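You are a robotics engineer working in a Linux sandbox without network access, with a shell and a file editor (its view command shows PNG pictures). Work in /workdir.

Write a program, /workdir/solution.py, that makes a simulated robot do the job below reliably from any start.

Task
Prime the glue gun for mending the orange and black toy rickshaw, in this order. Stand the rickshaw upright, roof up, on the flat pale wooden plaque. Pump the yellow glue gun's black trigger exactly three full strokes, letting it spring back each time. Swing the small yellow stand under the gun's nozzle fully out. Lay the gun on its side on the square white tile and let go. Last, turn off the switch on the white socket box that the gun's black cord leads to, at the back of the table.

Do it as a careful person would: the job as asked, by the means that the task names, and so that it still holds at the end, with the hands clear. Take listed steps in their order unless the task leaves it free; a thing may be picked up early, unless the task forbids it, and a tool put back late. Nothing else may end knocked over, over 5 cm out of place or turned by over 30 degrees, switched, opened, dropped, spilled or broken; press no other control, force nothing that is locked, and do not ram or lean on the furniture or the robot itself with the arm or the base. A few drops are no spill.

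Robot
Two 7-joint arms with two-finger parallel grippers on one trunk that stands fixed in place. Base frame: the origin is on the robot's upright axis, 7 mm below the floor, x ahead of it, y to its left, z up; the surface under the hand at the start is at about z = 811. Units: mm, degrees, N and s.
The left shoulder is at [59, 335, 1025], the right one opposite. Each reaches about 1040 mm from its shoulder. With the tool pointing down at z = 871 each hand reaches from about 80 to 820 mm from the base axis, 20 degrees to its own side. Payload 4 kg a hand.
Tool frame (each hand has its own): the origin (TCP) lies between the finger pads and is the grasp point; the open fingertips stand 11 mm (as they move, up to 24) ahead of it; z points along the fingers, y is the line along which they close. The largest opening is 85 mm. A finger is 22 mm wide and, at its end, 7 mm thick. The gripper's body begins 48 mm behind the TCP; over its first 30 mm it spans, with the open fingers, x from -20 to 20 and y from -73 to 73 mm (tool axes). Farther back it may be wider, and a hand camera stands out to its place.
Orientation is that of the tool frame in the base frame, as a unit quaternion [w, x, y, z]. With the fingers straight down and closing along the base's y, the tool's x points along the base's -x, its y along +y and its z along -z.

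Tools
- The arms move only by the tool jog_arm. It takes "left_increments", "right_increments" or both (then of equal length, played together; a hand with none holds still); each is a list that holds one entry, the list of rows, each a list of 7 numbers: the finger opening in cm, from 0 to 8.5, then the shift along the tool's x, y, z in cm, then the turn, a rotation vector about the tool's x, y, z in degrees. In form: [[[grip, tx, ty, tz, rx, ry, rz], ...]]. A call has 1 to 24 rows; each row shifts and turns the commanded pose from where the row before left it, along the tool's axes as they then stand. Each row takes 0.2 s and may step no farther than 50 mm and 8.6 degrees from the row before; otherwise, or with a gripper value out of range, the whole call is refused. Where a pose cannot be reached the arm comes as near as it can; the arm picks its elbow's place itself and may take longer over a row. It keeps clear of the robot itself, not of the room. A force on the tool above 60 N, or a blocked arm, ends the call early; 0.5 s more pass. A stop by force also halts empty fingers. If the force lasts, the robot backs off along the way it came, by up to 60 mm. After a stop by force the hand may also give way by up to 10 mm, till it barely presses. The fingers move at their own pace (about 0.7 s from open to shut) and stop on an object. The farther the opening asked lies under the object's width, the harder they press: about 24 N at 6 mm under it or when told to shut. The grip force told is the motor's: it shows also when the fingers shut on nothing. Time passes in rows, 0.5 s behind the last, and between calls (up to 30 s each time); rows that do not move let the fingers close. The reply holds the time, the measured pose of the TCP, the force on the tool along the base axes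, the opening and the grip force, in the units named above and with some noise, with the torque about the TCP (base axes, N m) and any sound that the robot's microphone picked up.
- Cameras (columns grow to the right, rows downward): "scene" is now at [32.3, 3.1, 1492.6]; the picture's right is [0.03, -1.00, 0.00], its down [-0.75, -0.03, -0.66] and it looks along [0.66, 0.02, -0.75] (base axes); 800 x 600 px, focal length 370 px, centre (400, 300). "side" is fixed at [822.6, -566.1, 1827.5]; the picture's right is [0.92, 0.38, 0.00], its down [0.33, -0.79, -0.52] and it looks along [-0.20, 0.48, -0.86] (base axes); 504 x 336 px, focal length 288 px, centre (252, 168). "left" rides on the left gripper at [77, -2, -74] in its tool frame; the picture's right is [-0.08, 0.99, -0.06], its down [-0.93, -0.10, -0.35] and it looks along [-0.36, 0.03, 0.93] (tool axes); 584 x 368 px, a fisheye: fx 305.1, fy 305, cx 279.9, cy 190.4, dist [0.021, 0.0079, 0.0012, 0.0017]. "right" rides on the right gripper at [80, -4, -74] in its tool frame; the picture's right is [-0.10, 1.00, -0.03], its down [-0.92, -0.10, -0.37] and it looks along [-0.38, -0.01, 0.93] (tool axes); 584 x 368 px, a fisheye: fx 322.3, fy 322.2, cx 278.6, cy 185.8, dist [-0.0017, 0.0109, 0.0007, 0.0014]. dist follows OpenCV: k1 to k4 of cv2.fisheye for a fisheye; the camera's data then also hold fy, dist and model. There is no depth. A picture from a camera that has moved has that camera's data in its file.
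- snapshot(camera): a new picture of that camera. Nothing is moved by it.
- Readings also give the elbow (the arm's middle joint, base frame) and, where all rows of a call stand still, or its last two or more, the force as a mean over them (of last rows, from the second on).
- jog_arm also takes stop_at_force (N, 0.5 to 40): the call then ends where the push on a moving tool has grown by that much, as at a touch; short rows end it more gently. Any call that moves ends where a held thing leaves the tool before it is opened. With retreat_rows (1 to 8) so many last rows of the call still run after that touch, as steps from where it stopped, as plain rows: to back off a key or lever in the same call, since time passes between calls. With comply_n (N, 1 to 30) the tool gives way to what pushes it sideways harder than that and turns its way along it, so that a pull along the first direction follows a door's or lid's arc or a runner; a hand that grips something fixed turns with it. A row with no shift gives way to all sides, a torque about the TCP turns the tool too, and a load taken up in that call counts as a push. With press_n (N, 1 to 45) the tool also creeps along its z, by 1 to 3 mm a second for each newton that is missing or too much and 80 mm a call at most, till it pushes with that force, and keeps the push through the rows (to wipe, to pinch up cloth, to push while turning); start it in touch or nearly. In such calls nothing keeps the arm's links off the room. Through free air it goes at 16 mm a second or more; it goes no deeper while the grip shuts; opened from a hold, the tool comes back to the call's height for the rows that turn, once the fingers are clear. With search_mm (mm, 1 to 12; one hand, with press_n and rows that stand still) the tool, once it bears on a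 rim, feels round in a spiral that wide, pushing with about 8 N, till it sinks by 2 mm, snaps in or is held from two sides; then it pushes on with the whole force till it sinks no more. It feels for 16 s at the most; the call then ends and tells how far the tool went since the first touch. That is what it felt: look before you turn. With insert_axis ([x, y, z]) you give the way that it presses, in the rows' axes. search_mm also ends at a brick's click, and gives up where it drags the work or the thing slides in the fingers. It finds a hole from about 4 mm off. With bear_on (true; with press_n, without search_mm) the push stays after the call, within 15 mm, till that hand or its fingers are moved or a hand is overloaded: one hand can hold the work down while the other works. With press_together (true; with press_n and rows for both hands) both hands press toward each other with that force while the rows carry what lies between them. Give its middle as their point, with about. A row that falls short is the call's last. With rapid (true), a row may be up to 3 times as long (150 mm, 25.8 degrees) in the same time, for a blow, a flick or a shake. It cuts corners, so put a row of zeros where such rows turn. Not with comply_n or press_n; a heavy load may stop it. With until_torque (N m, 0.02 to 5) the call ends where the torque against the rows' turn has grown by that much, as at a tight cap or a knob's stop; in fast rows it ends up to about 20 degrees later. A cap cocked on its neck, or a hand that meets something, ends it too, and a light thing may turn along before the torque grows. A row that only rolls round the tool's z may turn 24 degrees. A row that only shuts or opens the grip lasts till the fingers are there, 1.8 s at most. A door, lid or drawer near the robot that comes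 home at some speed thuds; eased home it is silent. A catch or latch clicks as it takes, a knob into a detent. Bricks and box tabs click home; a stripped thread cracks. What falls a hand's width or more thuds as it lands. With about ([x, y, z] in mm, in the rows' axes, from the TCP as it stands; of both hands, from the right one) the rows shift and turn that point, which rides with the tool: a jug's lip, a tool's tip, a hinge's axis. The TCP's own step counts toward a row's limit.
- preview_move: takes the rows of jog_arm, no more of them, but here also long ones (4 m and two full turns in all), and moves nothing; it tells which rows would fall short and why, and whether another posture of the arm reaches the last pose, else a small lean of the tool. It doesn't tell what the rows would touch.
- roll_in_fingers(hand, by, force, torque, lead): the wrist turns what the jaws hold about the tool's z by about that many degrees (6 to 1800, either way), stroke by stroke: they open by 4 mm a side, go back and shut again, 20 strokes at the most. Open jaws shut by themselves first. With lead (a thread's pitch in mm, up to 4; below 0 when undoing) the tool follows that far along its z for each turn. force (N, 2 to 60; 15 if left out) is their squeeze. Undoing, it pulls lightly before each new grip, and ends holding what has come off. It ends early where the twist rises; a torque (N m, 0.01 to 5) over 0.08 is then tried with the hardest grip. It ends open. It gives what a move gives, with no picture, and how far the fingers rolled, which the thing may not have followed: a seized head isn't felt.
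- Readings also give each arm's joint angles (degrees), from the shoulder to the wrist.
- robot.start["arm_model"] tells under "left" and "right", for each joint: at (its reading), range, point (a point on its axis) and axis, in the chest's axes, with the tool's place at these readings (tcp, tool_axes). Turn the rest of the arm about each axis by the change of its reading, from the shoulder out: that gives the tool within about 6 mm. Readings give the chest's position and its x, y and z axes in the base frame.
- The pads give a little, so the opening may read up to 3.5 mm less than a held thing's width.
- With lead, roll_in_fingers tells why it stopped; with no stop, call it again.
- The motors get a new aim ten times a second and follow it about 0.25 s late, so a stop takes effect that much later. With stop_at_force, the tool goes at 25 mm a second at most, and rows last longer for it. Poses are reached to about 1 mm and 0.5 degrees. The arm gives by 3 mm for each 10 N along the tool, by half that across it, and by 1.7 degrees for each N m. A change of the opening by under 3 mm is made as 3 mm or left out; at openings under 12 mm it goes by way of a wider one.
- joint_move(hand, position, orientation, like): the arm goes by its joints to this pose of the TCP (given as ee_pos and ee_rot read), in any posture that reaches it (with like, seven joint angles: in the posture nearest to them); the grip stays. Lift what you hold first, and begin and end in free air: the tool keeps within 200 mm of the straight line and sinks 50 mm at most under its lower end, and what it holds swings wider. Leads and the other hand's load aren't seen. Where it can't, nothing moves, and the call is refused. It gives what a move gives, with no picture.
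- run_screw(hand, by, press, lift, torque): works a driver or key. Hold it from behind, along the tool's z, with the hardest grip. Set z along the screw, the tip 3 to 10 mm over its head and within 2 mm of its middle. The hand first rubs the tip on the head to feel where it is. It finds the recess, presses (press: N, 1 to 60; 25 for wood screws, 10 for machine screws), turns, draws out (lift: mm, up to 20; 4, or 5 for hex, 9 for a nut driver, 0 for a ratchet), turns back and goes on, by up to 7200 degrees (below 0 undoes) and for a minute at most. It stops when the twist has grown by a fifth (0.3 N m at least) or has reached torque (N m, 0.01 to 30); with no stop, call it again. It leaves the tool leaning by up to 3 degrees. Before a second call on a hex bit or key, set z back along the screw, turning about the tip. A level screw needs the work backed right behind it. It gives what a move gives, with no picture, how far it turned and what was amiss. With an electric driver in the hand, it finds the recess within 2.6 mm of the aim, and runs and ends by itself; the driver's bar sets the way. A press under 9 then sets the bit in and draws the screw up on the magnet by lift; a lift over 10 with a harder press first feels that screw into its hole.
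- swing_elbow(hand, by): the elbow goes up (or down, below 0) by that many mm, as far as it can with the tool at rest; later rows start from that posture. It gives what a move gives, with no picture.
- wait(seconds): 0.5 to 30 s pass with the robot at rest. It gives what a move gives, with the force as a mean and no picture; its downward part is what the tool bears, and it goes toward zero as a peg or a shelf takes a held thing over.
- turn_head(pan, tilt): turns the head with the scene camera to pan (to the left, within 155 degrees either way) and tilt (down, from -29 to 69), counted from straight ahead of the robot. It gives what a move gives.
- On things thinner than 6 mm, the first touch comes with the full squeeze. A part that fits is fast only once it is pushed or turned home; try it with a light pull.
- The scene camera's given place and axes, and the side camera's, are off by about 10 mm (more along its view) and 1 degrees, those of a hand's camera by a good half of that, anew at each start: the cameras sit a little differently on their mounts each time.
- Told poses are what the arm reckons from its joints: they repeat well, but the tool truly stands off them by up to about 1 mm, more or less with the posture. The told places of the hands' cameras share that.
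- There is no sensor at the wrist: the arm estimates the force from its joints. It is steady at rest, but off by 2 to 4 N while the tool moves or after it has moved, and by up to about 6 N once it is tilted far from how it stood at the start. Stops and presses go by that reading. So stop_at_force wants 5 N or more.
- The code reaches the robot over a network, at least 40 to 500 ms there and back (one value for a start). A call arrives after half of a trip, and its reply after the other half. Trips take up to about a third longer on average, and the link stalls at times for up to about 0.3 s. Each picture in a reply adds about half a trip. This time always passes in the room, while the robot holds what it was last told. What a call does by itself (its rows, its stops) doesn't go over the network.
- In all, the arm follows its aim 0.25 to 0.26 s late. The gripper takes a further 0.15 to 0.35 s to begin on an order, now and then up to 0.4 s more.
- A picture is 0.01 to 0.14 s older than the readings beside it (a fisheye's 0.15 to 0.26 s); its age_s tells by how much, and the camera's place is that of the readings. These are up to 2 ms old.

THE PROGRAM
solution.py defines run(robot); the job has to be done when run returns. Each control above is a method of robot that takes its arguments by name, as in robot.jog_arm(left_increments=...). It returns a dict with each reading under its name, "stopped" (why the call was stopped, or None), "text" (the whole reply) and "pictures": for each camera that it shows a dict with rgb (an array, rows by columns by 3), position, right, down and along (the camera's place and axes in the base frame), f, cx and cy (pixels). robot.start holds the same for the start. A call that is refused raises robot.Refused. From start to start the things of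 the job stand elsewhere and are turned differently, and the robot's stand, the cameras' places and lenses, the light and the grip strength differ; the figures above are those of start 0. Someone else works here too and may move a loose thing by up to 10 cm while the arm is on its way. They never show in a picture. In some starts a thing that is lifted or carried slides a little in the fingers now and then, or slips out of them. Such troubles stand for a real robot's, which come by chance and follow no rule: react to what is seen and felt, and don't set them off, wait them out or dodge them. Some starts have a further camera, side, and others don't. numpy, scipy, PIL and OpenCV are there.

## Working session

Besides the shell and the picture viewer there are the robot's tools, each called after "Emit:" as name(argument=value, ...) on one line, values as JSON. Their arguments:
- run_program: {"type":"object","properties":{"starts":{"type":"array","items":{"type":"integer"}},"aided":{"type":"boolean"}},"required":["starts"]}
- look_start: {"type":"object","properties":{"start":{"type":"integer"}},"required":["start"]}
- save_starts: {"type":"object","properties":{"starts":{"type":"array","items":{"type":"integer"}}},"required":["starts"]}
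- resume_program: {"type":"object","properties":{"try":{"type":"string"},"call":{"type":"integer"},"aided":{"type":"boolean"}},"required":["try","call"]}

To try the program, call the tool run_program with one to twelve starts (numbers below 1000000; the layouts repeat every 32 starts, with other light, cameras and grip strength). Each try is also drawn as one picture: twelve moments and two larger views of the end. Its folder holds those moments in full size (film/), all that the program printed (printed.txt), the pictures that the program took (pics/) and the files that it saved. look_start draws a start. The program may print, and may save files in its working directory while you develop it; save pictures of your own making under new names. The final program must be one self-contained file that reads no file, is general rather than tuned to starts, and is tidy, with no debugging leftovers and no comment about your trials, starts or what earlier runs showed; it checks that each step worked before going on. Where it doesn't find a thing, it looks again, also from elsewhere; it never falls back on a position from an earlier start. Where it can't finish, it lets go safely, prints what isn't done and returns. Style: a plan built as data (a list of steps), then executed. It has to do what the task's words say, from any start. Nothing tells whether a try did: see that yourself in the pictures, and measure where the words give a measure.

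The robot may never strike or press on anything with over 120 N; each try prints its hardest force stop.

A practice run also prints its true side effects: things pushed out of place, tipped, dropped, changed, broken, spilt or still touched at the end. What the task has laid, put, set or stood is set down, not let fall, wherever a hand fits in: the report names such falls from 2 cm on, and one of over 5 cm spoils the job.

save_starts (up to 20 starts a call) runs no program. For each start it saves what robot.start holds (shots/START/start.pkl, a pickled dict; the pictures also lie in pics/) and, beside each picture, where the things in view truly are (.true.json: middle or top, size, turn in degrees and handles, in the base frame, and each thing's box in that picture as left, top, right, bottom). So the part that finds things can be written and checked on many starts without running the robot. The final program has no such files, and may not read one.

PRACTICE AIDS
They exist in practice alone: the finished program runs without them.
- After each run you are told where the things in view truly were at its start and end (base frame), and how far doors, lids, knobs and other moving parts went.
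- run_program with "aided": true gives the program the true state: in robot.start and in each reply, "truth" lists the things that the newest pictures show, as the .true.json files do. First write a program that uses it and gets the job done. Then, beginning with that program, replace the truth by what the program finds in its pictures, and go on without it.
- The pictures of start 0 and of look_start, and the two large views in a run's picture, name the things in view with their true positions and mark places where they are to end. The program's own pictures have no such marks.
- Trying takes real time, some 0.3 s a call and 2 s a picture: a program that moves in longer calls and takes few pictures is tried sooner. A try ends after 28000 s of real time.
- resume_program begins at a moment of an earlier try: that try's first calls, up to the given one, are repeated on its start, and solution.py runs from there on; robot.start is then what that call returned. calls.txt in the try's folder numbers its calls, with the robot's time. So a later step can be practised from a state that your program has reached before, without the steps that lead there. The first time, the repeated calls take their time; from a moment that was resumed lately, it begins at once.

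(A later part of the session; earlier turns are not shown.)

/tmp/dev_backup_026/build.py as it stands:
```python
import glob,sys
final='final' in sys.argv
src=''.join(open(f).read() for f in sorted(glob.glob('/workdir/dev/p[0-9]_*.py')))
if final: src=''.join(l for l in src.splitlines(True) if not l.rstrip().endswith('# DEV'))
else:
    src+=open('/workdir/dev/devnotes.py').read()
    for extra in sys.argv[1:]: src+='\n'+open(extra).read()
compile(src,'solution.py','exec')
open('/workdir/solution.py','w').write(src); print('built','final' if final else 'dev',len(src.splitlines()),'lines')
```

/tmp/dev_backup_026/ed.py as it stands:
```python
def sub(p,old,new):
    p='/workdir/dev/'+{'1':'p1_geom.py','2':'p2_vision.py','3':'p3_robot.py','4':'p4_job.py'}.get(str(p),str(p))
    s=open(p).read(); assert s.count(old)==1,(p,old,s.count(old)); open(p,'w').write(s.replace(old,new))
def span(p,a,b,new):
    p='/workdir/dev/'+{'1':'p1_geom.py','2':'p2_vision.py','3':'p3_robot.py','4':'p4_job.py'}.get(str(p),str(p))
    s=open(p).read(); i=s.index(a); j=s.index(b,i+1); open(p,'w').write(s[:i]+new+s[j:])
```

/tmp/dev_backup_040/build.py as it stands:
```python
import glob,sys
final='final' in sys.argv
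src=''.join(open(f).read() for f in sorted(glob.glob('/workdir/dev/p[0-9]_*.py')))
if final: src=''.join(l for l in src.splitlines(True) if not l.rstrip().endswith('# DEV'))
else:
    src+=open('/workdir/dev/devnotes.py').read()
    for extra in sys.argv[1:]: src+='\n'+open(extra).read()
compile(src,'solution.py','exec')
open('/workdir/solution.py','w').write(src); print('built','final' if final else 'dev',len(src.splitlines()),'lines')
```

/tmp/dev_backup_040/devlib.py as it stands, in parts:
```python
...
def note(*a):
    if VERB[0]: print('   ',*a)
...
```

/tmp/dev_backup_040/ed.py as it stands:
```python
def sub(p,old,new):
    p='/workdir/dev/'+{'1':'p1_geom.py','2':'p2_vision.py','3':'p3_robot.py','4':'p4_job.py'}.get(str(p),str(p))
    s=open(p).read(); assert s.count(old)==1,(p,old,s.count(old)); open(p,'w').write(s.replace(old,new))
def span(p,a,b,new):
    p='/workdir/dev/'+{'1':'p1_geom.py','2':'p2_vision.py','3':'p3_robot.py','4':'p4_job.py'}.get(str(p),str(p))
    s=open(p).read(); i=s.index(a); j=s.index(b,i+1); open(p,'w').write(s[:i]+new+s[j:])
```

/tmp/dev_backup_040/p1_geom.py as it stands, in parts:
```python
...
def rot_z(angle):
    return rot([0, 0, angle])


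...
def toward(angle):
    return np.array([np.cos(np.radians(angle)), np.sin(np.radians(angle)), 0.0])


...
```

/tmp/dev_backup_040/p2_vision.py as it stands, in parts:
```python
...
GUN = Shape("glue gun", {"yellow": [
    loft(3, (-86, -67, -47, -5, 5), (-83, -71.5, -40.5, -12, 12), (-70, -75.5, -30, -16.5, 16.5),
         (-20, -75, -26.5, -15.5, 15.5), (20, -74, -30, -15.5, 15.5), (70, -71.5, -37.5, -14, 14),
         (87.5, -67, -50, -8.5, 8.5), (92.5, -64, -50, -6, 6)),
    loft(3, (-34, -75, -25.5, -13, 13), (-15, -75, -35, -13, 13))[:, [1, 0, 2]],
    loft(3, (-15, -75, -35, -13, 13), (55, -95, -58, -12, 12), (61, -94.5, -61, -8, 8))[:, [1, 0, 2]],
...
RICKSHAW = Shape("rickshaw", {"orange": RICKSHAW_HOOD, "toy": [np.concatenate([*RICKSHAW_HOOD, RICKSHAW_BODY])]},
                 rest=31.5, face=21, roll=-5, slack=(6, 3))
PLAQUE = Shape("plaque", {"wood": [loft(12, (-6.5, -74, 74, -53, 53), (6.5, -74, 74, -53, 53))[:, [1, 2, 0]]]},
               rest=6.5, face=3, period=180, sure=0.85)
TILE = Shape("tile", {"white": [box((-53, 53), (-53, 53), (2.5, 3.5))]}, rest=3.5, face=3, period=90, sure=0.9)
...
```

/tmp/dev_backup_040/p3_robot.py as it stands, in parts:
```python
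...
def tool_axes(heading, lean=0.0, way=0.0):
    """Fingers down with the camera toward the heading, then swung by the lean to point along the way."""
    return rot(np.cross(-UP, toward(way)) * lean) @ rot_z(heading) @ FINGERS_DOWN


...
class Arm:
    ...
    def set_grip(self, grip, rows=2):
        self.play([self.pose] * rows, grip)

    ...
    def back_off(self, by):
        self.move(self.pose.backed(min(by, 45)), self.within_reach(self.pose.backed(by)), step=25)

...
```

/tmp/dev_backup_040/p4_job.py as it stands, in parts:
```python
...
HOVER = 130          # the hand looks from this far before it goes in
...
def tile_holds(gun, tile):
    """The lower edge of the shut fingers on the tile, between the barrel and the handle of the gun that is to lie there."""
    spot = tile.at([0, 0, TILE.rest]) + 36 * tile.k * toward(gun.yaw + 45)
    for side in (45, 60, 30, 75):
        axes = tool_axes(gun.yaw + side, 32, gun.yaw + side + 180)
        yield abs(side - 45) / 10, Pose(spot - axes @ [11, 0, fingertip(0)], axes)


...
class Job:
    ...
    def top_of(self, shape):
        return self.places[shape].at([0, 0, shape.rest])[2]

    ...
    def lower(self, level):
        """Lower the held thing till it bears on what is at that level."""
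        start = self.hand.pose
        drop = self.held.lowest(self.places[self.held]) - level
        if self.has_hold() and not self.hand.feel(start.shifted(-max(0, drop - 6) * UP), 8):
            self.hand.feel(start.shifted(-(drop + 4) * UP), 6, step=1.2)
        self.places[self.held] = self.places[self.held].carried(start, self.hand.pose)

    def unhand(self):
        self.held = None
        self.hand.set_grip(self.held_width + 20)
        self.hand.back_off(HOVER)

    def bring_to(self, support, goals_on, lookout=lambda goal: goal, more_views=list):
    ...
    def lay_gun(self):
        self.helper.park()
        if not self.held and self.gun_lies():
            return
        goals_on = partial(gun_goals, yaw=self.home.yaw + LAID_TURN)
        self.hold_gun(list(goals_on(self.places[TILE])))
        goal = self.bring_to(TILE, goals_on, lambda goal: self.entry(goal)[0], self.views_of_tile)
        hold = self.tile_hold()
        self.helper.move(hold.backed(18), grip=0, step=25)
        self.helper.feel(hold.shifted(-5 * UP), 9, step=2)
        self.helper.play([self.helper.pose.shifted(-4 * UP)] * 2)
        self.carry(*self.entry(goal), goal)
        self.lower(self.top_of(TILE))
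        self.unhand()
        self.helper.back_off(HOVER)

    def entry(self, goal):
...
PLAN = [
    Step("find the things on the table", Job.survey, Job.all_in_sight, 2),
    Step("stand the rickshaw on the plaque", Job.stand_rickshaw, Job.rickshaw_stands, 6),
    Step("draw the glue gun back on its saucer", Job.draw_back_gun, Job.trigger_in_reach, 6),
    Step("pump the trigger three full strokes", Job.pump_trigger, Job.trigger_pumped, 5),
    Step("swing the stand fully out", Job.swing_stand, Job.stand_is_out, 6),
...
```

```bash
cd /workdir && ls -d runs/*start66; awk '/===== lay/{f=1} /===== turn/{f=0} f' runs/039_start66/log.txt | grep -v " view" | cut -c1-260 | head -24; grep -n "slip\|left the" runs/*/log.txt | cut -c1-250 | head -20
```

```text
runs/039_start66
 227.7 ===== lay the glue gun on the tile
 232.9   mv r [ 300. -460. 1129.] h 30 l 10 err 1.0 0.2 F [ 0.2 -2.1 -1. ] w 85.2 0.1 q [-34, -13, -4, 103, -1, 80, 60] 
 234.0   mv l [566. 151. 779.] h -160 l 2 err 0.1 0.3 F [-0.6 -0.4 -1.6] w 34.8 79.0 q [-8, 63, -56, 82, 54, 66, 103] 
 235.7   mv l [566. 151. 761.] h -160 l 2 err 0.7 0.1 F [-0.9 -0.4  1.6] w 34.8 78.6 q [-8, 65, -55, 83, 55, 64, 102] 
 237.6   mv l [566. 151. 761.] h -160 l 2 err 9.8 0.7 F [-1.3 -0.7  0.3] w 34.8 78.9 q [-8, 65, -56, 83, 55, 64, 103] stopped in row 6 (left hand): the force on the tool changed by as much as was asked; the commanded pose now lies on the row's line, as far alo
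 239.3   mv l [566. 151. 761.] h -160 l 2 err 0.2 0.6 F [-1.4 -1.5  0.9] w 54.3 0.0 q [-8, 65, -55, 83, 55, 64, 102] 
 241.4   mv l [570. 150. 890.] h -160 l 2 err 0.6 0.1 F [-1.2  1.7 -0.1] w 54.3 0.1 q [-9, 55, -62, 76, 47, 78, 108] 
 241.4 FOLLOW glue gun 0.95 [564.7  93.7 743.5] yaw -85.3 tilt 4.2
 247.8   mv l [575. 149. 895.] h -5 l 4 err 0.9 0.5 F [ 0.5  0.2 -0.1] w 57.6 0.1 q [6, 45, -25, 73, 17, 70, -27] 
 249.7   mv l [576. 150. 887.] h 21 l 4 err 1.1 0.5 F [-0.4 -0.6  0.7] w 57.6 0.0 q [9, 44, -18, 73, 12, 69, -49] 
 249.7 FOLLOW glue gun 0.91 [563.9  93.6 744.7] yaw -85.4 tilt 3.2
 252.2   mv l [567. 150. 808.] h 22 l 3 err 0.9 0.3 F [-0.7  0.5  2.1] w 57.6 0.0 q [8, 49, -18, 81, 14, 56, -51] 
 252.2 FOLLOW glue gun 0.94 [565.2  94.  744.8] yaw -84.7 tilt 3.6
 256.0   mv l [567. 150. 758.] h 22 l 3 err 1.5 0.4 F [-2.7  1.6  1.1] w 57.6 0.1 q [9, 53, -17, 83, 15, 49, -52] 
 258.1   mv l [567. 150. 759.] h 21 l 3 err 0.6 0.1 F [-2.8  2.1  0.9] w 34.8 78.5 q [9, 53, -17, 83, 15, 49, -51] 
 259.4   mv l [566. 150. 781.] h 22 l 3 err 1.2 0.3 F [-1.4  0.6 -3.3] w 34.8 78.8 q [9, 51, -17, 83, 14, 51, -51] 
 260.8   mv l [564. 151. 780.] h 22 l 1 err 1.0 0.6 F [-0.5  1.9 -0.5] w 34.8 78.7 q [10, 49, -16, 87, 16, 46, -53] 
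 262.2   mv l [564. 151. 840.] h 22 l 1 err 137.7 34.7 F [-0.1 -0.3  0.1] w 18.3 0.0 q [8, 44, -19, 84, 15, 54, -53] stopped in row 5 (left hand): the held thing left the tool; the commanded pose is now the measured one
 262.2 TROUBLE the left hand stopped on its way: stopped in row 5 (left hand): the held thing left the tool; the commanded pose is now the measured one
 263.9   mv l [564. 150. 840.] h 22 l 1 err 0.1 0.1 F [ 0.1 -0.4  0.5] w 54.3 0.0 q [8, 44, -19, 84, 15, 54, -53] 
 266.1   mv l [563. 152. 971.] h 21 l 1 err 0.7 0.1 F [-0.6  0.4  0.8] w 54.3 0.1 q [8, 35, -20, 74, 11, 72, -49] 
 266.1 FOLLOW glue gun 0.45 [573.9 101.3 797.4] yaw -82.9 tilt 34.5
 266.1 locate glue gun left [0.71, 0.08, 0.06, 0.01, 0.01, 0.02]
 266.1   -> [578.2  92.4 739.6] yaw -79.3 tilt 8.6
runs/016_start3/log.txt:70: 136.6   mv l [575.  -0. 817.] h -87 l 10 err 1.2 0.2 F [ 0.6 -0.7  0.7] w 72.5 10.2 q [78, 52, 79] stopped in row 2 (left hand): the held thing left the tool; the commanded pose is now the measured one
runs/016_start3/log.txt:80: 141.1   mv l [573.  -0. 821.] h -87 l 10 err 1.2 0.4 F [ 0.1  0.8 -1.7] w 72.5 0.0 q [78, 52, 80] stopped in row 2 (left hand): the held thing left the tool; the commanded pose is now the measured one
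runs/016_start3/log.txt:83: 142.9   mv l [576.  -2. 835.] h -86 l 11 err 13.9 1.5 F [0.8 0.9 1.7] w 25.7 0.1 q [79, 52, 80] stopped in row 2 (left hand): the held thing left the tool; the commanded pose is now the measured one
runs/022_start8/log.txt:87: 135.4   mv l [781.  -1. 802.] h -31 l 35 err 60.1 4.0 F [ 1.3  0.5 -0.5] w 25.2 0.1 q [66, 21, -6] stopped in row 6 (left hand): the held thing left the tool; the commanded pose is now the measured one
runs/022_start8/log.txt:88: 135.4 TROUBLE the left hand stopped on its way: stopped in row 6 (left hand): the held thing left the tool; the commanded pose is now the measured one
runs/022_start8/log.txt:107: 156.6   mv l [786.  -2. 800.] h -34 l 27 err 65.1 4.3 F [ 1.  -1.1  0.7] w 25.2 0.4 q [51, 39, 9] stopped in row 3 (left hand): the held thing left the tool; the commanded pose is now the measured one
runs/022_start8/log.txt:108: 156.6 TROUBLE the left hand stopped on its way: stopped in row 3 (left hand): the held thing left the tool; the commanded pose is now the measured one
runs/022_start8/log.txt:269: 327.1   mv l [660. 116. 802.] h -167 l 3 err 53.7 8.8 F [ 0.8  0.2 -1.1] w 18.9 0.0 q [52, 75, 131] stopped in row 6 (left hand): the held thing left the tool; the commanded pose is now the measured one
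runs/022_start8/log.txt:270: 327.1 TROUBLE the left hand stopped on its way: stopped in row 6 (left hand): the held thing left the tool; the commanded pose is now the measured one
runs/039_start66/log.txt:180: 262.2   mv l [564. 151. 840.] h 22 l 1 err 137.7 34.7 F [-0.1 -0.3  0.1] w 18.3 0.0 q [8, 44, -19, 84, 15, 54, -53] stopped in row 5 (left hand): the held thing left the tool; the commanded pose is now the measured one
runs/039_start66/log.txt:181: 262.2 TROUBLE the left hand stopped on its way: stopped in row 5 (left hand): the held thing left the tool; the commanded pose is now the measured one
```

```bash
cd /workdir/dev && grep -n "tool_axes(gun.yaw + side" p4_job.py && python3 - <<'E'
from ed import *
sub(4,'''    def unhand(self):
        self.held = None
        self.hand.set_grip(self.held_width + 20)
        self.hand.back_off(HOVER)
''','''    def unhand(self, helped=False):
        """Open the fingers and leave; a hand that has helped close by leaves first."""
        self.held = None
        self.hand.set_grip(self.held_width + 20)
        if helped:
            self.helper.back_off(HOVER)
        self.hand.back_off(HOVER)
''')
sub(4,'''        self.lower(self.top_of(TILE))
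        self.unhand()
        self.helper.back_off(HOVER)
''','''        self.lower(self.top_of(TILE))
        self.unhand(helped=True)
''')
sub(4,'tool_axes(gun.yaw + side, 32, gun.yaw + side + 180)','tool_axes(gun.yaw + side, 36, gun.yaw + side + 180)')
E
cat > hook_move.py <<'E'
# test only: make the program believe that things lie elsewhere, as if they had been moved
def _nudge(job, shape, rng):
    p = job.places[shape]
    d = rng.uniform(40, 100) * toward(rng.uniform(0, 360))
    job.places[shape] = replace(p, p=p.p + d, R=rot_z(rng.uniform(-30, 30)) @ p.R)
    note("NUDGE", shape.name, d)
def _wrap_step(step, shapes):
    act = step.act; done = []
    def act2(job):
        if not done:
            done.append(1)
            rng = np.random.default_rng(int(abs(job.home.p[0] * 1000)) + len(step.name))
            for s in shapes: _nudge(job, s, rng)
        act(job)
    step.act = act2
_wrap_step(PLAN[1], [RICKSHAW, PLAQUE]); _wrap_step(PLAN[2], [GUN]); _wrap_step(PLAN[3], [GUN]); _wrap_step(PLAN[4], [GUN]); _wrap_step(PLAN[5], [TILE])
E
cd .. && python3 dev/build.py dev/hook_move.py
```

```text
63:        axes = tool_axes(gun.yaw + side, 32, gun.yaw + side + 180)
built dev 1519 lines
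```

Emit:
run_program(starts=[136,138,130,133], aided=true)

```text
start 136: the program ran to its end; ended at 351 s after 204 calls; force stops 0; side effects: none; picture: runs/043_start136/film.png
truly, at the start (base frame, mm): toy rickshaw middle [927.0, 282.0, 775.0], turned 173.0 degrees; wooden plaque middle [696.0, 343.0, 752.0], turned -4.0 degrees; glue gun trigger middle [848.0, -1.0, 766.0], slid to -0.0 (shut 0.0, open 14.0); glue gun middle [870.0, 2.0, 767.0], turned -31.0 degrees; ceramic tile middle [527.0, 53.0, 749.0], turned 116.0 degrees; socket switch middle [806.0, -524.0, 795.0], turned to 10.0 degrees (shut -10.0, open 10.0); clay pot middle [616.0, -275.0, 779.0], turned -129.0 degrees; glue gun cord middle [651.0, -163.0, 752.0]; toy truck middle [682.0, -154.0, 770.0], turned -117.0 degrees; front axle middle [667.0, -183.0, 758.0], turned to 0.0 degrees (shut 0.0, open 360.0); rear axle middle [697.0, -123.0, 758.0], turned to 0.0 degrees (shut 0.0, open 360.0)
truly, at the end (base frame, mm): toy rickshaw middle [696.0, 343.0, 787.0], turned 176.0 degrees; wooden plaque middle [696.0, 343.0, 752.0], turned -4.0 degrees; glue gun trigger middle [534.0, 57.0, 766.0], slid to -0.0 (shut 0.0, open 14.0); glue gun stand middle [471.0, 41.0, 766.0], turned to 80.0 degrees (shut 0.0, open 80.0); glue gun middle [526.0, 36.0, 765.0], turned -152.0 degrees; ceramic tile middle [527.0, 57.0, 749.0], turned 115.0 degrees; socket switch middle [805.0, -523.0, 795.0], turned to -10.0 degrees (shut -10.0, open 10.0); gift card middle [503.0, -622.0, 806.0], its own corners [[507.0, -550.0, 805.0], [437.0, -651.0, 805.0], [498.0, -694.0, 805.0], [568.0, -591.0, 805.0]], 100% lying open
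truly, parts that move: glue gun trigger slides from 0 (shut) to 14 (open) mm: -0 at the start, -0 to 13.7 on the way, -0 at the end; socket switch turns from -10 (shut) to 10 (open) degrees: 10 at the start, -10 to 10 on the way, -10 at the end; front axle turns from 0 (shut) to 360 (open) degrees: 0 at the start, 0 to 0 on the way, 0 at the end; rear axle turns from 0 (shut) to 360 (open) degrees: 0 at the start, 0 to 0 on the way, 0 at the end; glue gun stand turns from 0 (shut) to 80 (open) degrees: 0 at the start, 0 to 80 on the way, 80 at the end; spray bottle trigger turns from 0 (shut) to 20 (open) degrees: -0 at the start, -0 to -0 on the way, -0 at the end
lay the glue gun on the tile: the left hand fell short
All steps done.

start 138: the program ran to its end; ended at 186 s after 73 calls; force stops 0; side effects: none; picture: runs/043_start138/film.png
truly, at the start (base frame, mm): toy rickshaw middle [959.0, 329.0, 838.0], turned -81.0 degrees; wooden plaque middle [829.0, 427.0, 813.0], turned 5.0 degrees; glue gun trigger middle [859.0, 10.0, 828.0], slid to -0.0 (shut 0.0, open 15.0); glue gun stand middle [922.0, -43.0, 838.0], turned to 0.0 degrees (shut 0.0, open 80.0); glue gun middle [882.0, 14.0, 829.0], turned -31.0 degrees; ceramic tile middle [551.0, 159.0, 810.0], turned 109.0 degrees; socket switch middle [817.0, -551.0, 859.0], turned to 10.0 degrees (shut -10.0, open 10.0); clay pot middle [611.0, -285.0, 842.0], turned -128.0 degrees; front axle middle [666.0, -186.0, 819.0], turned to 0.0 degrees (shut 0.0, open 360.0); glue gun cord middle [661.0, -190.0, 813.0]; toy truck middle [681.0, -155.0, 832.0], turned -116.0 degrees; rear axle middle [697.0, -122.0, 819.0], turned to 0.0 degrees (shut 0.0, open 360.0)
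truly, at the end (base frame, mm): toy rickshaw middle [959.0, 329.0, 838.0], turned -81.0 degrees; wooden plaque middle [829.0, 427.0, 813.0], turned 5.0 degrees; glue gun trigger middle [859.0, 10.0, 828.0], slid to -0.0 (shut 0.0, open 15.0); glue gun stand middle [922.0, -43.0, 838.0], turned to 0.0 degrees (shut 0.0, open 80.0); glue gun middle [882.0, 14.0, 829.0], turned -31.0 degrees; ceramic tile middle [551.0, 159.0, 810.0], turned 109.0 degrees; socket switch middle [817.0, -551.0, 859.0], turned to 10.0 degrees (shut -10.0, open 10.0); gift card middle [491.0, -658.0, 871.0], its own corners [[496.0, -581.0, 869.0], [421.0, -691.0, 869.0], [487.0, -736.0, 869.0], [561.0, -626.0, 869.0]], 100% lying open
truly, parts that move: glue gun trigger slides from 0 (shut) to 15 (open) mm: -0 at the start, -0 to -0 on the way, -0 at the end; glue gun stand turns from 0 (shut) to 80 (open) degrees: 0 at the start, 0 to 0 on the way, 0 at the end; socket switch turns from -10 (shut) to 10 (open) degrees: 10 at the start, 10 to 10 on the way, 10 at the end; front axle turns from 0 (shut) to 360 (open) degrees: 0 at the start, 0 to 0 on the way, 0 at the end; rear axle turns from 0 (shut) to 360 (open) degrees: 0 at the start, 0 to 0 on the way, 0 at the end
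stand the rickshaw on the plaque: the rickshaw was moved
stand the rickshaw on the plaque: the rickshaw was moved
stand the rickshaw on the plaque: the rickshaw was moved
stand the rickshaw on the plaque: the rickshaw was moved
stand the rickshaw on the plaque: the rickshaw was moved
stand the rickshaw on the plaque: the rickshaw was moved
Not done: stand the rickshaw on the plaque; draw the glue gun back on its saucer; pump the trigger three full strokes; swing the stand fully out; lay the glue gun on the tile; turn off the switch on the socket box

start 130: the program ran to its end; ended at 384 s after 212 calls; force stops 0; side effects: none; picture: runs/043_start130/film.png
truly, at the start (base frame, mm): toy rickshaw middle [618.0, 374.0, 755.0], turned 60.0 degrees; wooden plaque middle [448.0, 299.0, 732.0], turned -15.0 degrees; glue gun trigger middle [648.0, 112.0, 746.0], slid to -0.0 (shut 0.0, open 14.0); glue gun stand middle [723.0, 101.0, 755.0], turned to 0.0 degrees (shut 0.0, open 80.0); glue gun middle [664.0, 126.0, 747.0], turned 1.0 degrees; ceramic tile middle [388.0, 136.0, 729.0], turned 128.0 degrees; socket switch middle [884.0, -349.0, 775.0], turned to 10.0 degrees (shut -10.0, open 10.0); clay pot middle [595.0, -239.0, 759.0], turned -97.0 degrees; toy truck middle [587.0, -104.0, 750.0], turned -85.0 degrees; front axle middle [590.0, -135.0, 738.0], turned to 0.0 degrees (shut 0.0, open 360.0); glue gun cord middle [575.0, -135.0, 732.0]; rear axle middle [584.0, -70.0, 738.0], turned to 0.0 degrees (shut 0.0, open 360.0); red paint jar middle [738.0, 186.0, 744.0], turned -125.0 degrees; toy wheel middle [749.0, 289.0, 729.0], turned -97.0 degrees; yellow paint jar middle [727.0, 157.0, 744.0], turned -157.0 degrees; toy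 wheel middle [762.0, 303.0, 729.0], turned -72.0 degrees
truly, at the end (base frame, mm): toy rickshaw middle [448.0, 301.0, 767.0], turned -16.0 degrees; wooden plaque middle [448.0, 299.0, 732.0], turned -15.0 degrees; glue gun trigger middle [397.0, 137.0, 748.0], slid to -0.0 (shut 0.0, open 14.0); glue gun stand middle [363.0, 81.0, 747.0], turned to 80.0 degrees (shut 0.0, open 80.0); glue gun middle [405.0, 117.0, 748.0], turned -107.0 degrees; ceramic tile middle [388.0, 138.0, 729.0], turned 128.0 degrees; socket switch middle [883.0, -349.0, 775.0], turned to -10.0 degrees (shut -10.0, open 10.0); toy wheel middle [410.0, 288.0, 746.0], turned -36.0 degrees
truly, parts that move: glue gun trigger slides from 0 (shut) to 14 (open) mm: -0 at the start, -0 to 13.5 on the way, -0 at the end; glue gun stand turns from 0 (shut) to 80 (open) degrees: 0 at the start, 0 to 80 on the way, 80 at the end; socket switch turns from -10 (shut) to 10 (open) degrees: 10 at the start, -10 to 10 on the way, -10 at the end; front axle turns from 0 (shut) to 360 (open) degrees: 0 at the start, 0 to 0 on the way, 0 at the end; rear axle turns from 0 (shut) to 360 (open) degrees: 0 at the start, 0 to 0 on the way, 0 at the end; spray bottle trigger turns from 0 (shut) to 20 (open) degrees: -0 at the start, -0 to -0 on the way, -0 at the end
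lay the glue gun on the tile: the tile was not where the hand could get to it
All steps done.

start 133: the program ran to its end; ended at 385 s after 209 calls; force stops 0; side effects: none; picture: runs/043_start133/film.png
truly, at the start (base frame, mm): toy rickshaw middle [492.0, 347.0, 760.0], turned -47.0 degrees; wooden plaque middle [271.0, 408.0, 737.0], turned 0.0 degrees; glue gun trigger middle [622.0, 34.0, 751.0], slid to -0.0 (shut 0.0, open 14.0); glue gun stand middle [698.0, 37.0, 760.0], turned to 0.0 degrees (shut 0.0, open 80.0); glue gun middle [636.0, 51.0, 752.0], turned 11.0 degrees; ceramic tile middle [296.0, 118.0, 734.0], turned 166.0 degrees; socket switch middle [940.0, -377.0, 780.0], turned to 10.0 degrees (shut -10.0, open 10.0); toy wheel middle [453.0, 355.0, 739.0], turned -57.0 degrees; rear axle middle [593.0, -157.0, 743.0], turned to 0.0 degrees (shut 0.0, open 360.0); toy truck middle [602.0, -190.0, 755.0], turned -74.0 degrees; front axle middle [610.0, -220.0, 743.0], turned to 0.0 degrees (shut 0.0, open 360.0); glue gun cord middle [609.0, -228.0, 737.0]; clay pot middle [635.0, -322.0, 764.0], turned -86.0 degrees; toy wheel middle [689.0, 227.0, 734.0], turned -86.0 degrees; toy wheel middle [700.0, 243.0, 734.0], turned -61.0 degrees; toy wheel middle [712.0, 227.0, 734.0], turned -36.0 degrees
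truly, at the end (base frame, mm): toy rickshaw middle [269.0, 410.0, 772.0], turned -82.0 degrees; wooden plaque middle [271.0, 408.0, 737.0], turned 0.0 degrees; glue gun trigger middle [300.0, 123.0, 751.0], slid to -0.0 (shut 0.0, open 14.0); glue gun stand middle [268.0, 66.0, 751.0], turned to 80.0 degrees (shut 0.0, open 80.0); glue gun middle [309.0, 103.0, 750.0], turned -105.0 degrees; ceramic tile middle [295.0, 120.0, 734.0], turned 166.0 degrees; socket switch middle [939.0, -377.0, 780.0], turned to -10.0 degrees (shut -10.0, open 10.0)
truly, parts that move: glue gun trigger slides from 0 (shut) to 14 (open) mm: -0 at the start, -0 to 13.6 on the way, -0 at the end; glue gun stand turns from 0 (shut) to 80 (open) degrees: 0 at the start, 0 to 80 on the way, 80 at the end; socket switch turns from -10 (shut) to 10 (open) degrees: 10 at the start, -10 to 10 on the way, -10 at the end; rear axle turns from 0 (shut) to 360 (open) degrees: 0 at the start, 0 to 0 on the way, 0 at the end; front axle turns from 0 (shut) to 360 (open) degrees: 0 at the start, 0 to 0 on the way, 0 at the end; spray bottle trigger turns from 0 (shut) to 20 (open) degrees: -0 at the start, -0 to -0 on the way, -0 at the end
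lay the glue gun on the tile: the tile was not where the hand could get to it
All steps done.
```

```bash
cd /workdir && grep -vE " view " runs/043_start138/log.txt | cut -c1-250 | sed -n '9,62p'; echo; awk '/===== stand/{f=1} /===== draw/{f=0} f' runs/042_start106/log.txt | grep -v " view " | cut -c1-170 | head -14
```

```text
  28.3 anchor [ 2.1 -7.6  1. ] 0.78
  32.5   mv l [ 299.  460. 1128.] h -30 l 10 err 2.7 0.5 F [-1.2  1.  -0.7] w 85.2 0.0 q [-48, -14, -13, 103, -4, 80, 65] 
  36.8   mv r [ 787.  -20. 1030.] h -51 l 30 err 3.0 0.6 F [-1.8 -1.2 -0.6] w 85.2 0.0 q [16, 52, -23, 38, 21, 62, -81] 
  37.8   mv r [ 786.  -20. 1032.] h -50 l 30 err 1.5 0.4 F [-2.1 -1.4  0.4] w 85.2 0.0 q [15, 51, -23, 40, 21, 61, -81] 
  41.2   mv r [ 786.   40. 1000.] h 28 l 35 err 0.8 0.1 F [-0.8 -1.   3. ] w 85.2 0.1 q [15, 55, -35, 45, 36, 52, -15] 
  44.6   mv r [ 764.   92. 1022.] h 105 l 36 err 0.9 0.4 F [-1.3 -1.6  2.1] w 85.2 0.1 q [18, 56, -44, 42, 47, 57, 56] 
  44.6 anchor [-2.5 -0.8  2.8] 0.8
  49.4   mv r [ 302. -462. 1129.] h 30 l 10 err 2.6 0.4 F [-1.5 -2.2 -0.8] w 85.2 0.1 q [-62, -14, -24, 102, -7, 80, 70] 
  51.8   mv r [ 300. -460. 1130.] h 30 l 10 err 0.3 0.3 F [ 0.3 -1.6 -1. ] w 85.2 0.2 q [-26, -13, 2, 103, 1, 80, 58] unwound
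  51.8 calibrate 1464 1112 [380 476 447 477 355 273 520] 0.38
  51.8 locate glue gun scene [0.54, 0.13, 0.05, 0.05, 0.05, 0.06]
  51.8 SURVEY guess 839.38 level 807.17 k 0.96 [880.8  14.  832.4] yaw -31.0 tilt 6.2 ERR [-1.2 -0.   3.4] 0.0 0.7 k 0.972 {'scene': array([ 6. ,  0.8,  6.7,  0.3, -0.5,  0.7]), 'left': array([ 6.3,  1.9,  0.2, -0.2,  0.7,  0.3]), 'right': array([ 0.
  51.8 locate tile scene [0.95, 0.26, 0.23, 0.14, 0.25, 0.14]
  62.7   mv l [ 511.  170. 1048.] h -20 l 15 err 1.6 0.3 F [-1.1  1.  -0.3] w 85.2 0.0 q [-14, 19, -46, 92, 18, 61, -15] 
  62.7 locate tile left [0.85, 0.02, 0.02, 0.03, 0.03, 0.03]
  62.7 SEEK tile [551.8 159.1 811.3] yaw 19.2 tilt 0.0 ERR [0.8 0.1 1.3] 0.2
  66.2   mv l [ 300.  460. 1130.] h -30 l 10 err 0.6 0.3 F [-1.   0.  -0.2] w 85.2 0.0 q [-50, -14, -15, 103, -5, 80, 65] 
  66.2 locate plaque scene [0.9, 0.13, 0.14, 0.03, 0.12, 0.07]
  70.6   mv l [ 766.  419. 1044.] h 7 l 21 err 2.0 0.5 F [-2.5  0.2 -0.9] w 85.2 0.1 q [-15, 45, -20, 46, 17, 71, -7] 
  70.6 locate plaque left [0.85, 0.0, 0.0, 0.0, 0.0]
  70.6 SEEK plaque [829.8 427.9 815.3] yaw 5.7 tilt 0.0 ERR [0.8 0.9 2.3] 0.7
  74.1   mv l [ 299.  460. 1128.] h -30 l 10 err 2.7 0.5 F [-2.1  1.2  0.3] w 85.2 0.1 q [-53, -14, -17, 103, -6, 80, 67] 
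  74.1 locate rickshaw scene [0.65, 0.46, 0.25, 0.22, 0.08, 0.12]
  79.5   mv l [ 854.  329. 1047.] h 0 l 33 err 1.4 0.2 F [-0.8 -0.7  0.4] w 85.2 0.1 q [-8, 50, -24, 41, 23, 59, -9] 
  79.5 locate rickshaw left [0.84, 0.57, 0.03, 0.04, 0.03, 0.03]
  79.5 SEEK rickshaw [958.6 329.5 845.5] yaw -80.6 tilt 2.6 ERR [-0.4  0.5  7.5] 0.4
  79.5 ===== stand the rickshaw on the plaque
  79.5 NUDGE rickshaw [-15.5 -80.    0. ]
  79.5 NUDGE plaque [-78.6 -39.8   0. ]
  83.7   mv l [ 300.  461. 1129.] h -30 l 10 err 1.3 0.3 F [-0.5  2.2  0.6] w 85.2 0.1 q [-55, -14, -18, 103, -6, 80, 67] 
  83.7 locate rickshaw scene [0.65, 0.47, 0.24, 0.22, 0.07, 0.12]
  89.3   mv l [ 854.  331. 1046.] h 0 l 33 err 2.8 0.3 F [ 0.   0.1 -2.3] w 85.2 0.0 q [-8, 50, -24, 41, 23, 59, -9] 
  89.3 locate rickshaw left [0.84, 0.58, 0.04, 0.04, 0.03, 0.04]
  89.3 SEEK rickshaw [958.8 329.9 845.7] yaw -80.6 tilt 2.4 ERR [-0.2  0.9  7.7] 0.4
  94.5   mv l [816. 282. 923.] h -90 l 55 err 1.3 0.1 F [-1.3 -0.8  0.9] w 85.2 0.1 q [27, 48, 37, 94, 48, -20, 21] 
  94.5 FOLLOW rickshaw 0.8 [954.9 326.9 842.8] yaw -78.6 tilt 4.2 ERR [-4.1 -2.1  4.8] 2.4
  94.5 TROUBLE the rickshaw was moved
  94.5 ===== stand the rickshaw on the plaque
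  99.4   mv l [ 300.  459. 1128.] h -30 l 10 err 2.0 0.5 F [-2.7  1.1  0.6] w 85.2 0.0 q [-70, -15, -28, 103, -9, 80, 72] 
 102.1   mv l [ 300.  460. 1131.] h -30 l 10 err 0.8 0.3 F [-0.2  0.7  1.7] w 85.2 0.1 q [-27, -13, 0, 103, 1, 80, 58] unwound
 102.1 locate rickshaw scene [0.65, 0.46, 0.24, 0.22, 0.08, 0.11]
 108.3   mv l [ 854.  329. 1047.] h 0 l 33 err 1.6 0.3 F [ 0.1 -0.6 -0.1] w 85.2 0.1 q [-2, 48, -4, 42, 4, 57, -1] 
 108.3 locate rickshaw left [0.83, 0.57, 0.05, 0.05, 0.03, 0.03]
 108.3 SEEK rickshaw [958.8 329.8 845.7] yaw -80.7 tilt 2.6 ERR [-0.2  0.8  7.7] 0.3
 114.1   mv l [816. 280. 920.] h -90 l 55 err 2.2 0.2 F [-1.3 -0.8  1.7] w 85.2 0.0 q [20, 45, 23, 94, 32, -14, 44] 
 114.1 FOLLOW rickshaw 0.77 [955.5 325.7 843. ] yaw -78.3 tilt 4.1 ERR [-3.5 -3.3  5. ] 2.7
 114.1 TROUBLE the rickshaw was moved
 114.1 ===== stand the rickshaw on the plaque
 118.7   mv l [ 299.  457. 1130.] h -30 l 10 err 2.7 0.4 F [-0.1  0.6  1.2] w 85.2 0.0 q [-46, -14, -13, 103, -4, 80, 63] 
 118.7 locate rickshaw scene [0.65, 0.48, 0.24, 0.22, 0.07, 0.12]
 124.2   mv l [ 854.  329. 1047.] h 0 l 33 err 1.3 0.2 F [-1.6 -0.7  0.9] w 85.2 0.1 q [-6, 49, -19, 42, 18, 58, -7] 
 124.2 locate rickshaw left [0.82, 0.56, 0.04, 0.05, 0.03, 0.03]
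 124.2 SEEK rickshaw [959.4 329.4 846.7] yaw -80.6 tilt 2.5 ERR [0.4 0.4 8.7] 0.4
 129.3   mv l [816. 281. 923.] h -90 l 55 err 0.8 0.3 F [-0.7 -0.2  0.4] w 85.2 0.0 q [26, 47, 34, 94, 45, -18, 26] 

  88.5 ===== stand the rickshaw on the plaque
  93.7   mv l [ 300.  460. 1128.] h -30 l 10 err 2.2 0.4 F [ 2.3  0.3 -0.5] w 85.2 0.1 q [-60, -14, -22, 103, -7, 80, 69] 
  95.3 locate rickshaw scene [0.33, 0.31, 0.21, 0.34, 0.05, 0.08]
  98.5 locate rickshaw scene [0.31, 0.28, 0.42, 0.29, 0.06, 0.09]
 104.1   mv l [ 857.  331. 1045.] h 0 l 33 err 2.3 0.4 F [ 1.2  0.7 -1.3] w 85.2 0.1 q [-9, 51, -28, 40, 28, 60, -10] 
 104.1 locate rickshaw left [0.79, 0.51, 0.05, 0.02, 0.03, 0.01]
 104.1 SEEK rickshaw [959.4 328.6 841.6] yaw -80.9 tilt 2.5
 109.6   mv l [816. 280. 917.] h -90 l 55 err 0.6 0.3 F [ 1.8 -0.2  0.6] w 85.2 0.1 q [29, 49, 40, 95, 48, -22, 19] 
 109.6 FOLLOW rickshaw 0.83 [959.3 327.2 840.1] yaw -80.3 tilt 4.9
 111.9   mv l [816. 280. 917.] h -90 l 55 err 0.2 0.2 F [ 1.8 -0.5  1. ] w 0.0 78.4 q [29, 49, 40, 94, 48, -22, 19] 
 114.1   mv l [903. 280. 843.] h -90 l 55 err 0.7 0.2 F [ 1.1 -3.3  0.5] w 0.0 77.6 q [21, 63, 32, 75, 51, -16, 14] 
 119.5   mv l [983. 299. 843.] h -90 l 55 err 0.8 0.3 F [ 1.2 -0.8  0.2] w 0.0 77.6 q [-4, 71, -20, 49, 71, 13, 34] 
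 121.6   mv l [877. 299. 917.] h -90 l 55 err 0.9 0.1 F [ 2.4 -1.3  3. ] w 0.0 77.7 q [15, 51, 23, 80, 60, -12, 16] 
 126.2   mv l [ 300.  456. 1132.] h -30 l 10 err 4.3 0.3 F [ 2.4 -0.7 -1.7] w 85.2 0.2 q [-76, -16, -33, 102, -11, 82, 74] 
```

```bash
cd /workdir && for s in 136 130 133; do echo == $s; awk '/===== lay/{f++} f==1' runs/043_start$s/log.txt | grep -vE " view |TRUE" | cut -c1-160 | awk '{print} /TROUBLE/{exit}' | head -20; done
```

```text
== 136
 222.3 ===== lay the glue gun on the tile
 222.3 NUDGE tile [50.6 37.3  0. ]
 227.0   mv r [ 298. -460. 1129.] h 30 l 10 err 2.0 0.4 F [-0.1  1.2  0.8] w 85.1 0.1 q [-44, -13, -11, 103, -3, 80, 63] 
 228.0   mv l [697. 125. 796.] h -158 l 0 err 0.6 0.3 F [ 0.1 -0.2 -2.3] w 35.6 64.8 q [7, 67, -34, 46, 32, 74, 127] 
 229.6   mv l [696. 125. 780.] h -158 l 1 err 1.5 0.4 F [0.2 0.3 0.2] w 35.6 64.7 q [7, 68, -34, 47, 33, 72, 126] 
 231.4   mv l [696. 125. 779.] h -158 l 1 err 11.2 0.6 F [ 0.4 -0.4  0.5] w 35.6 65.1 q [7, 69, -34, 46, 32, 73, 127] stopped in row 6 (left hand): the force on
 233.0   mv l [696. 125. 779.] h -158 l 0 err 0.5 0.7 F [-0.4  0.7 -0.4] w 55.2 0.0 q [7, 68, -34, 47, 33, 72, 126] 
 235.0   mv l [697. 125. 910.] h -158 l 0 err 0.6 0.0 F [ 0.3 -0.1 -0.4] w 55.2 0.1 q [9, 62, -35, 36, 30, 88, 130] 
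 235.0 FOLLOW glue gun 0.92 [697.7  67.2 757.1] yaw -83.8 tilt 4.7 ERR [ 1.7  1.2 -0.9] 0.2 3.1 k 0.993
 240.9   mv l [689. 125. 914.] h -4 l 4 err 0.9 0.3 F [ 0.1 -0.4  0.3] w 58.3 0.1 q [16, 61, -9, 30, 9, 93, -17] 
 242.7   mv l [687. 123. 903.] h 23 l 5 err 1.1 0.2 F [-0.3  1.7 -0.7] w 58.3 0.1 q [17, 62, -8, 30, 8, 92, -44] 
 242.7 FOLLOW glue gun 0.88 [695.1  67.  758.8] yaw -84.1 tilt 7.0 ERR [-0.9  1.   0.8] -0.1 1.1 k 0.993
 244.8   mv l [701. 120. 825.] h 23 l 7 err 0.9 0.3 F [-0.4 -0.1  0.4] w 58.3 0.0 q [18, 71, -6, 25, 8, 91, -43] 
 244.8 FOLLOW glue gun 0.93 [694.7  67.3 757.6] yaw -83.7 tilt 6.9 ERR [-1.3  1.3 -0.4] 0.3 1.1 k 0.993
 248.2   mv l [696. 123. 776.] h 23 l 7 err 0.5 0.3 F [ 1.4 -0.4 -0.3] w 58.3 0.0 q [17, 72, -6, 30, 8, 84, -44] 
 250.2   mv l [696. 123. 776.] h 23 l 7 err 0.3 0.1 F [ 1.3 -0.8  0.4] w 36.1 64.5 q [17, 72, -6, 30, 8, 84, -44] 
 251.4   mv l [696. 124. 799.] h 23 l 7 err 0.7 0.2 F [-0.2 -0.3 -1.8] w 36.1 65.2 q [18, 71, -6, 30, 8, 87, -44] 
 252.8   mv l [696. 123. 797.] h 22 l 0 err 0.8 0.3 F [-1.5  0.  -2.9] w 36.1 64.5 q [15, 64, -8, 46, 7, 71, -43] 
 255.8   mv l [758. 104. 795.] h -34 l 1 err 13.8 11.0 F [-0.1  0.6 -2.5] w 36.1 64.0 q [18, 83, -13, 2, 13, 95, 16] fell short
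 257.1   mv l [760. 104. 794.] h -36 l 1 err 12.3 8.4 F [-0.8 -0.4 -2.3] w 36.1 64.9 q [18, 83, -13, 2, 13, 94, 18] fell short
== 130
 229.6 ===== lay the glue gun on the tile
 229.6 NUDGE tile [-35.  -33.6   0. ]
 234.2   mv r [ 298. -458. 1132.] h 30 l 10 err 3.6 0.3 F [-0.4  0.5  0. ] w 85.3 0.1 q [-30, -13, -2, 103, 0, 80, 58] 
 235.3   mv r [ 300. -460. 1129.] h 30 l 10 err 1.0 0.3 F [-0.9  0.4  0.5] w 85.3 0.0 q [-30, -13, -1, 103, 0, 80, 59] 
 236.3   mv l [566. 150. 778.] h -160 l 4 err 0.7 0.4 F [-0.7  1.3 -3.4] w 34.8 42.9 q [-4, 61, -49, 80, 48, 65, 106] 
 238.0   mv l [565. 150. 762.] h -160 l 4 err 0.6 0.1 F [-0.2 -1.1 -1.7] w 34.8 43.0 q [-4, 62, -48, 81, 49, 63, 106] 
 240.0   mv l [566. 150. 759.] h -160 l 4 err 7.5 0.3 F [-1.2 -1.1 -0.8] w 34.8 42.3 q [-4, 62, -48, 81, 49, 63, 106] stopped in row 7 (left hand): the force on
 241.4   mv l [566. 150. 758.] h -160 l 4 err 0.3 0.6 F [-1.8  0.7 -0.5] w 54.8 0.1 q [-4, 62, -48, 81, 49, 63, 106] 
 243.5   mv l [573. 144. 888.] h -160 l 4 err 0.9 0.2 F [-1.3 -1.1  0.1] w 54.8 0.1 q [-4, 53, -53, 72, 41, 78, 112] 
 243.5 FOLLOW glue gun 0.94 [564.2  93.2 740.9] yaw -84.9 tilt 5.5 ERR [-0.8  1.2 -1.1] 0.1 2.4 k 0.995
 249.5   mv l [576. 145. 894.] h -5 l 5 err 0.9 0.5 F [-1.9 -0.1 -0.4] w 58.1 0.1 q [11, 45, -18, 70, 13, 72, -24] 
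 251.4   mv l [579. 145. 886.] h 22 l 6 err 1.1 0.3 F [ 0.5  0.  -1.1] w 58.1 0.1 q [14, 45, -10, 70, 8, 72, -47] 
 251.4 FOLLOW glue gun 0.91 [563.6  92.3 743. ] yaw -85.2 tilt 3.4 ERR [-1.4  0.3  1. ] -0.2 1.3 k 0.995
 253.8   mv l [567. 150. 806.] h 22 l 3 err 0.9 0.4 F [-0.3  0.7 -0.6] w 58.1 0.1 q [13, 48, -10, 81, 7, 55, -46] 
 253.8 FOLLOW glue gun 0.94 [565.1  92.5 741.7] yaw -84.2 tilt 5.3 ERR [ 0.1  0.5 -0.3] 0.8 0.7 k 0.995
 257.4   mv l [566. 148. 756.] h 22 l 3 err 0.8 0.4 F [-1.2  1.6 -0.6] w 58.1 0.0 q [12, 52, -11, 83, 9, 48, -47] 
 259.2   mv l [566. 148. 756.] h 21 l 4 err 0.3 0.3 F [-1.4  1.7 -0.6] w 35.1 42.4 q [12, 52, -11, 83, 9, 48, -47] 
 260.5   mv l [565. 148. 778.] h 21 l 3 err 0.6 0.2 F [-1.8  2.1 -3.6] w 35.1 42.8 q [12, 50, -11, 83, 9, 51, -47] 
 261.8   mv l [563. 150. 778.] h 21 l 2 err 0.9 0.3 F [-1.2  0.9 -3.3] w 35.1 43.0 q [14, 47, -10, 89, 11, 43, -49] 
 265.6   mv l [392. 135. 855.] h -14 l 2 err 1.1 0.4 F [ 0.   1.7 -2.4] w 35.1 43.1 q [13, 27, -22, 115, 14, 39, -31] 
== 133
 231.2 ===== lay the glue gun on the tile
 231.2 NUDGE tile [-79.6 -30.5   0. ]
 236.2   mv r [ 300. -461. 1129.] h 30 l 10 err 1.4 0.4 F [-1.2  1.5  0.8] w 84.8 0.0 q [-59, -14, -22, 103, -7, 80, 69] 
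 237.2   mv l [542.  56. 783.] h -159 l 5 err 0.8 0.4 F [ 0.3  0.2 -2. ] w 35.6 51.1 q [-1, 62, -57, 84, 54, 59, 93] 
 238.9   mv l [542.  56. 764.] h -159 l 5 err 1.0 0.0 F [-0.2 -0.1 -0.4] w 35.6 50.5 q [-1, 64, -55, 85, 55, 57, 92] 
 240.6   mv l [542.  56. 764.] h -159 l 5 err 9.2 0.1 F [-1.2 -0.1  0.8] w 35.6 50.7 q [-1, 64, -55, 85, 55, 57, 92] stopped in row 5 (left hand): the force on 
 242.0   mv l [542.  56. 764.] h -159 l 5 err 0.0 0.1 F [-1.  -0.2  1.1] w 54.5 0.0 q [-1, 64, -55, 85, 55, 57, 92] 
 244.1   mv l [540.  67. 894.] h -159 l 5 err 1.0 0.0 F [ 1.2  0.9 -1.5] w 54.5 0.1 q [-4, 53, -62, 80, 45, 70, 99] 
 244.1 FOLLOW glue gun 0.93 [541.6  -1.8 752.2] yaw -84.6 tilt 4.1 ERR [1.6 1.2 2.2] 0.4 1.9 k 0.992
 250.2   mv l [553.  66. 901.] h -4 l 6 err 0.6 0.3 F [0.8 0.6 0.1] w 57.3 0.1 q [11, 45, -27, 71, 14, 69, -32] 
 252.1   mv l [554.  66. 895.] h 22 l 7 err 0.9 0.4 F [-0.4 -0.2 -1.4] w 57.3 0.0 q [14, 45, -20, 71, 8, 68, -54] 
 252.1 FOLLOW glue gun 0.89 [539.8  -2.5 751.3] yaw -84.5 tilt 3.0 ERR [-0.2  0.5  1.3] 0.5 0.5 k 0.992
 254.4   mv l [548.  59. 814.] h 22 l 8 err 0.4 0.2 F [-0.7  0.3 -1.5] w 57.3 0.1 q [14, 51, -21, 75, 10, 59, -56] 
 254.4 FOLLOW glue gun 0.91 [540.9  -2.3 752.6] yaw -84.3 tilt 3.6 ERR [0.9 0.7 2.6] 0.7 1.0 k 0.992
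 257.9   mv l [541.  55. 766.] h 22 l 8 err 1.0 0.1 F [ 1.6  0.2 -0.7] w 57.3 0.1 q [15, 55, -19, 78, 10, 53, -56] 
 259.8   mv l [541.  56. 766.] h 22 l 8 err 0.5 0.1 F [ 1.7  0.7 -0.2] w 36.4 50.8 q [15, 55, -19, 78, 11, 53, -56] 
 261.1   mv l [542.  56. 788.] h 22 l 8 err 1.1 0.3 F [ 0.5  2.4 -3.4] w 36.0 51.0 q [16, 53, -19, 77, 10, 56, -56] 
 262.3   mv l [542.  55. 784.] h 22 l 10 err 0.9 0.2 F [ 1.1  0.1 -2.2] w 36.0 50.7 q [16, 56, -20, 72, 10, 62, -55] 
 266.5   mv l [354. 226. 780.] h -2 l 10 err 0.9 0.3 F [ 0.8 -0.5 -2.7] w 36.0 50.7 q [-1, 38, -24, 121, 20, 36, -36] 
 266.5 FOLLOW glue gun 0.89 [330.5 173.9 759.8] yaw -108.5 tilt 5.5 ERR [ 1.5  0.9 -2.2] -0.5 6.8 k 0.992
```

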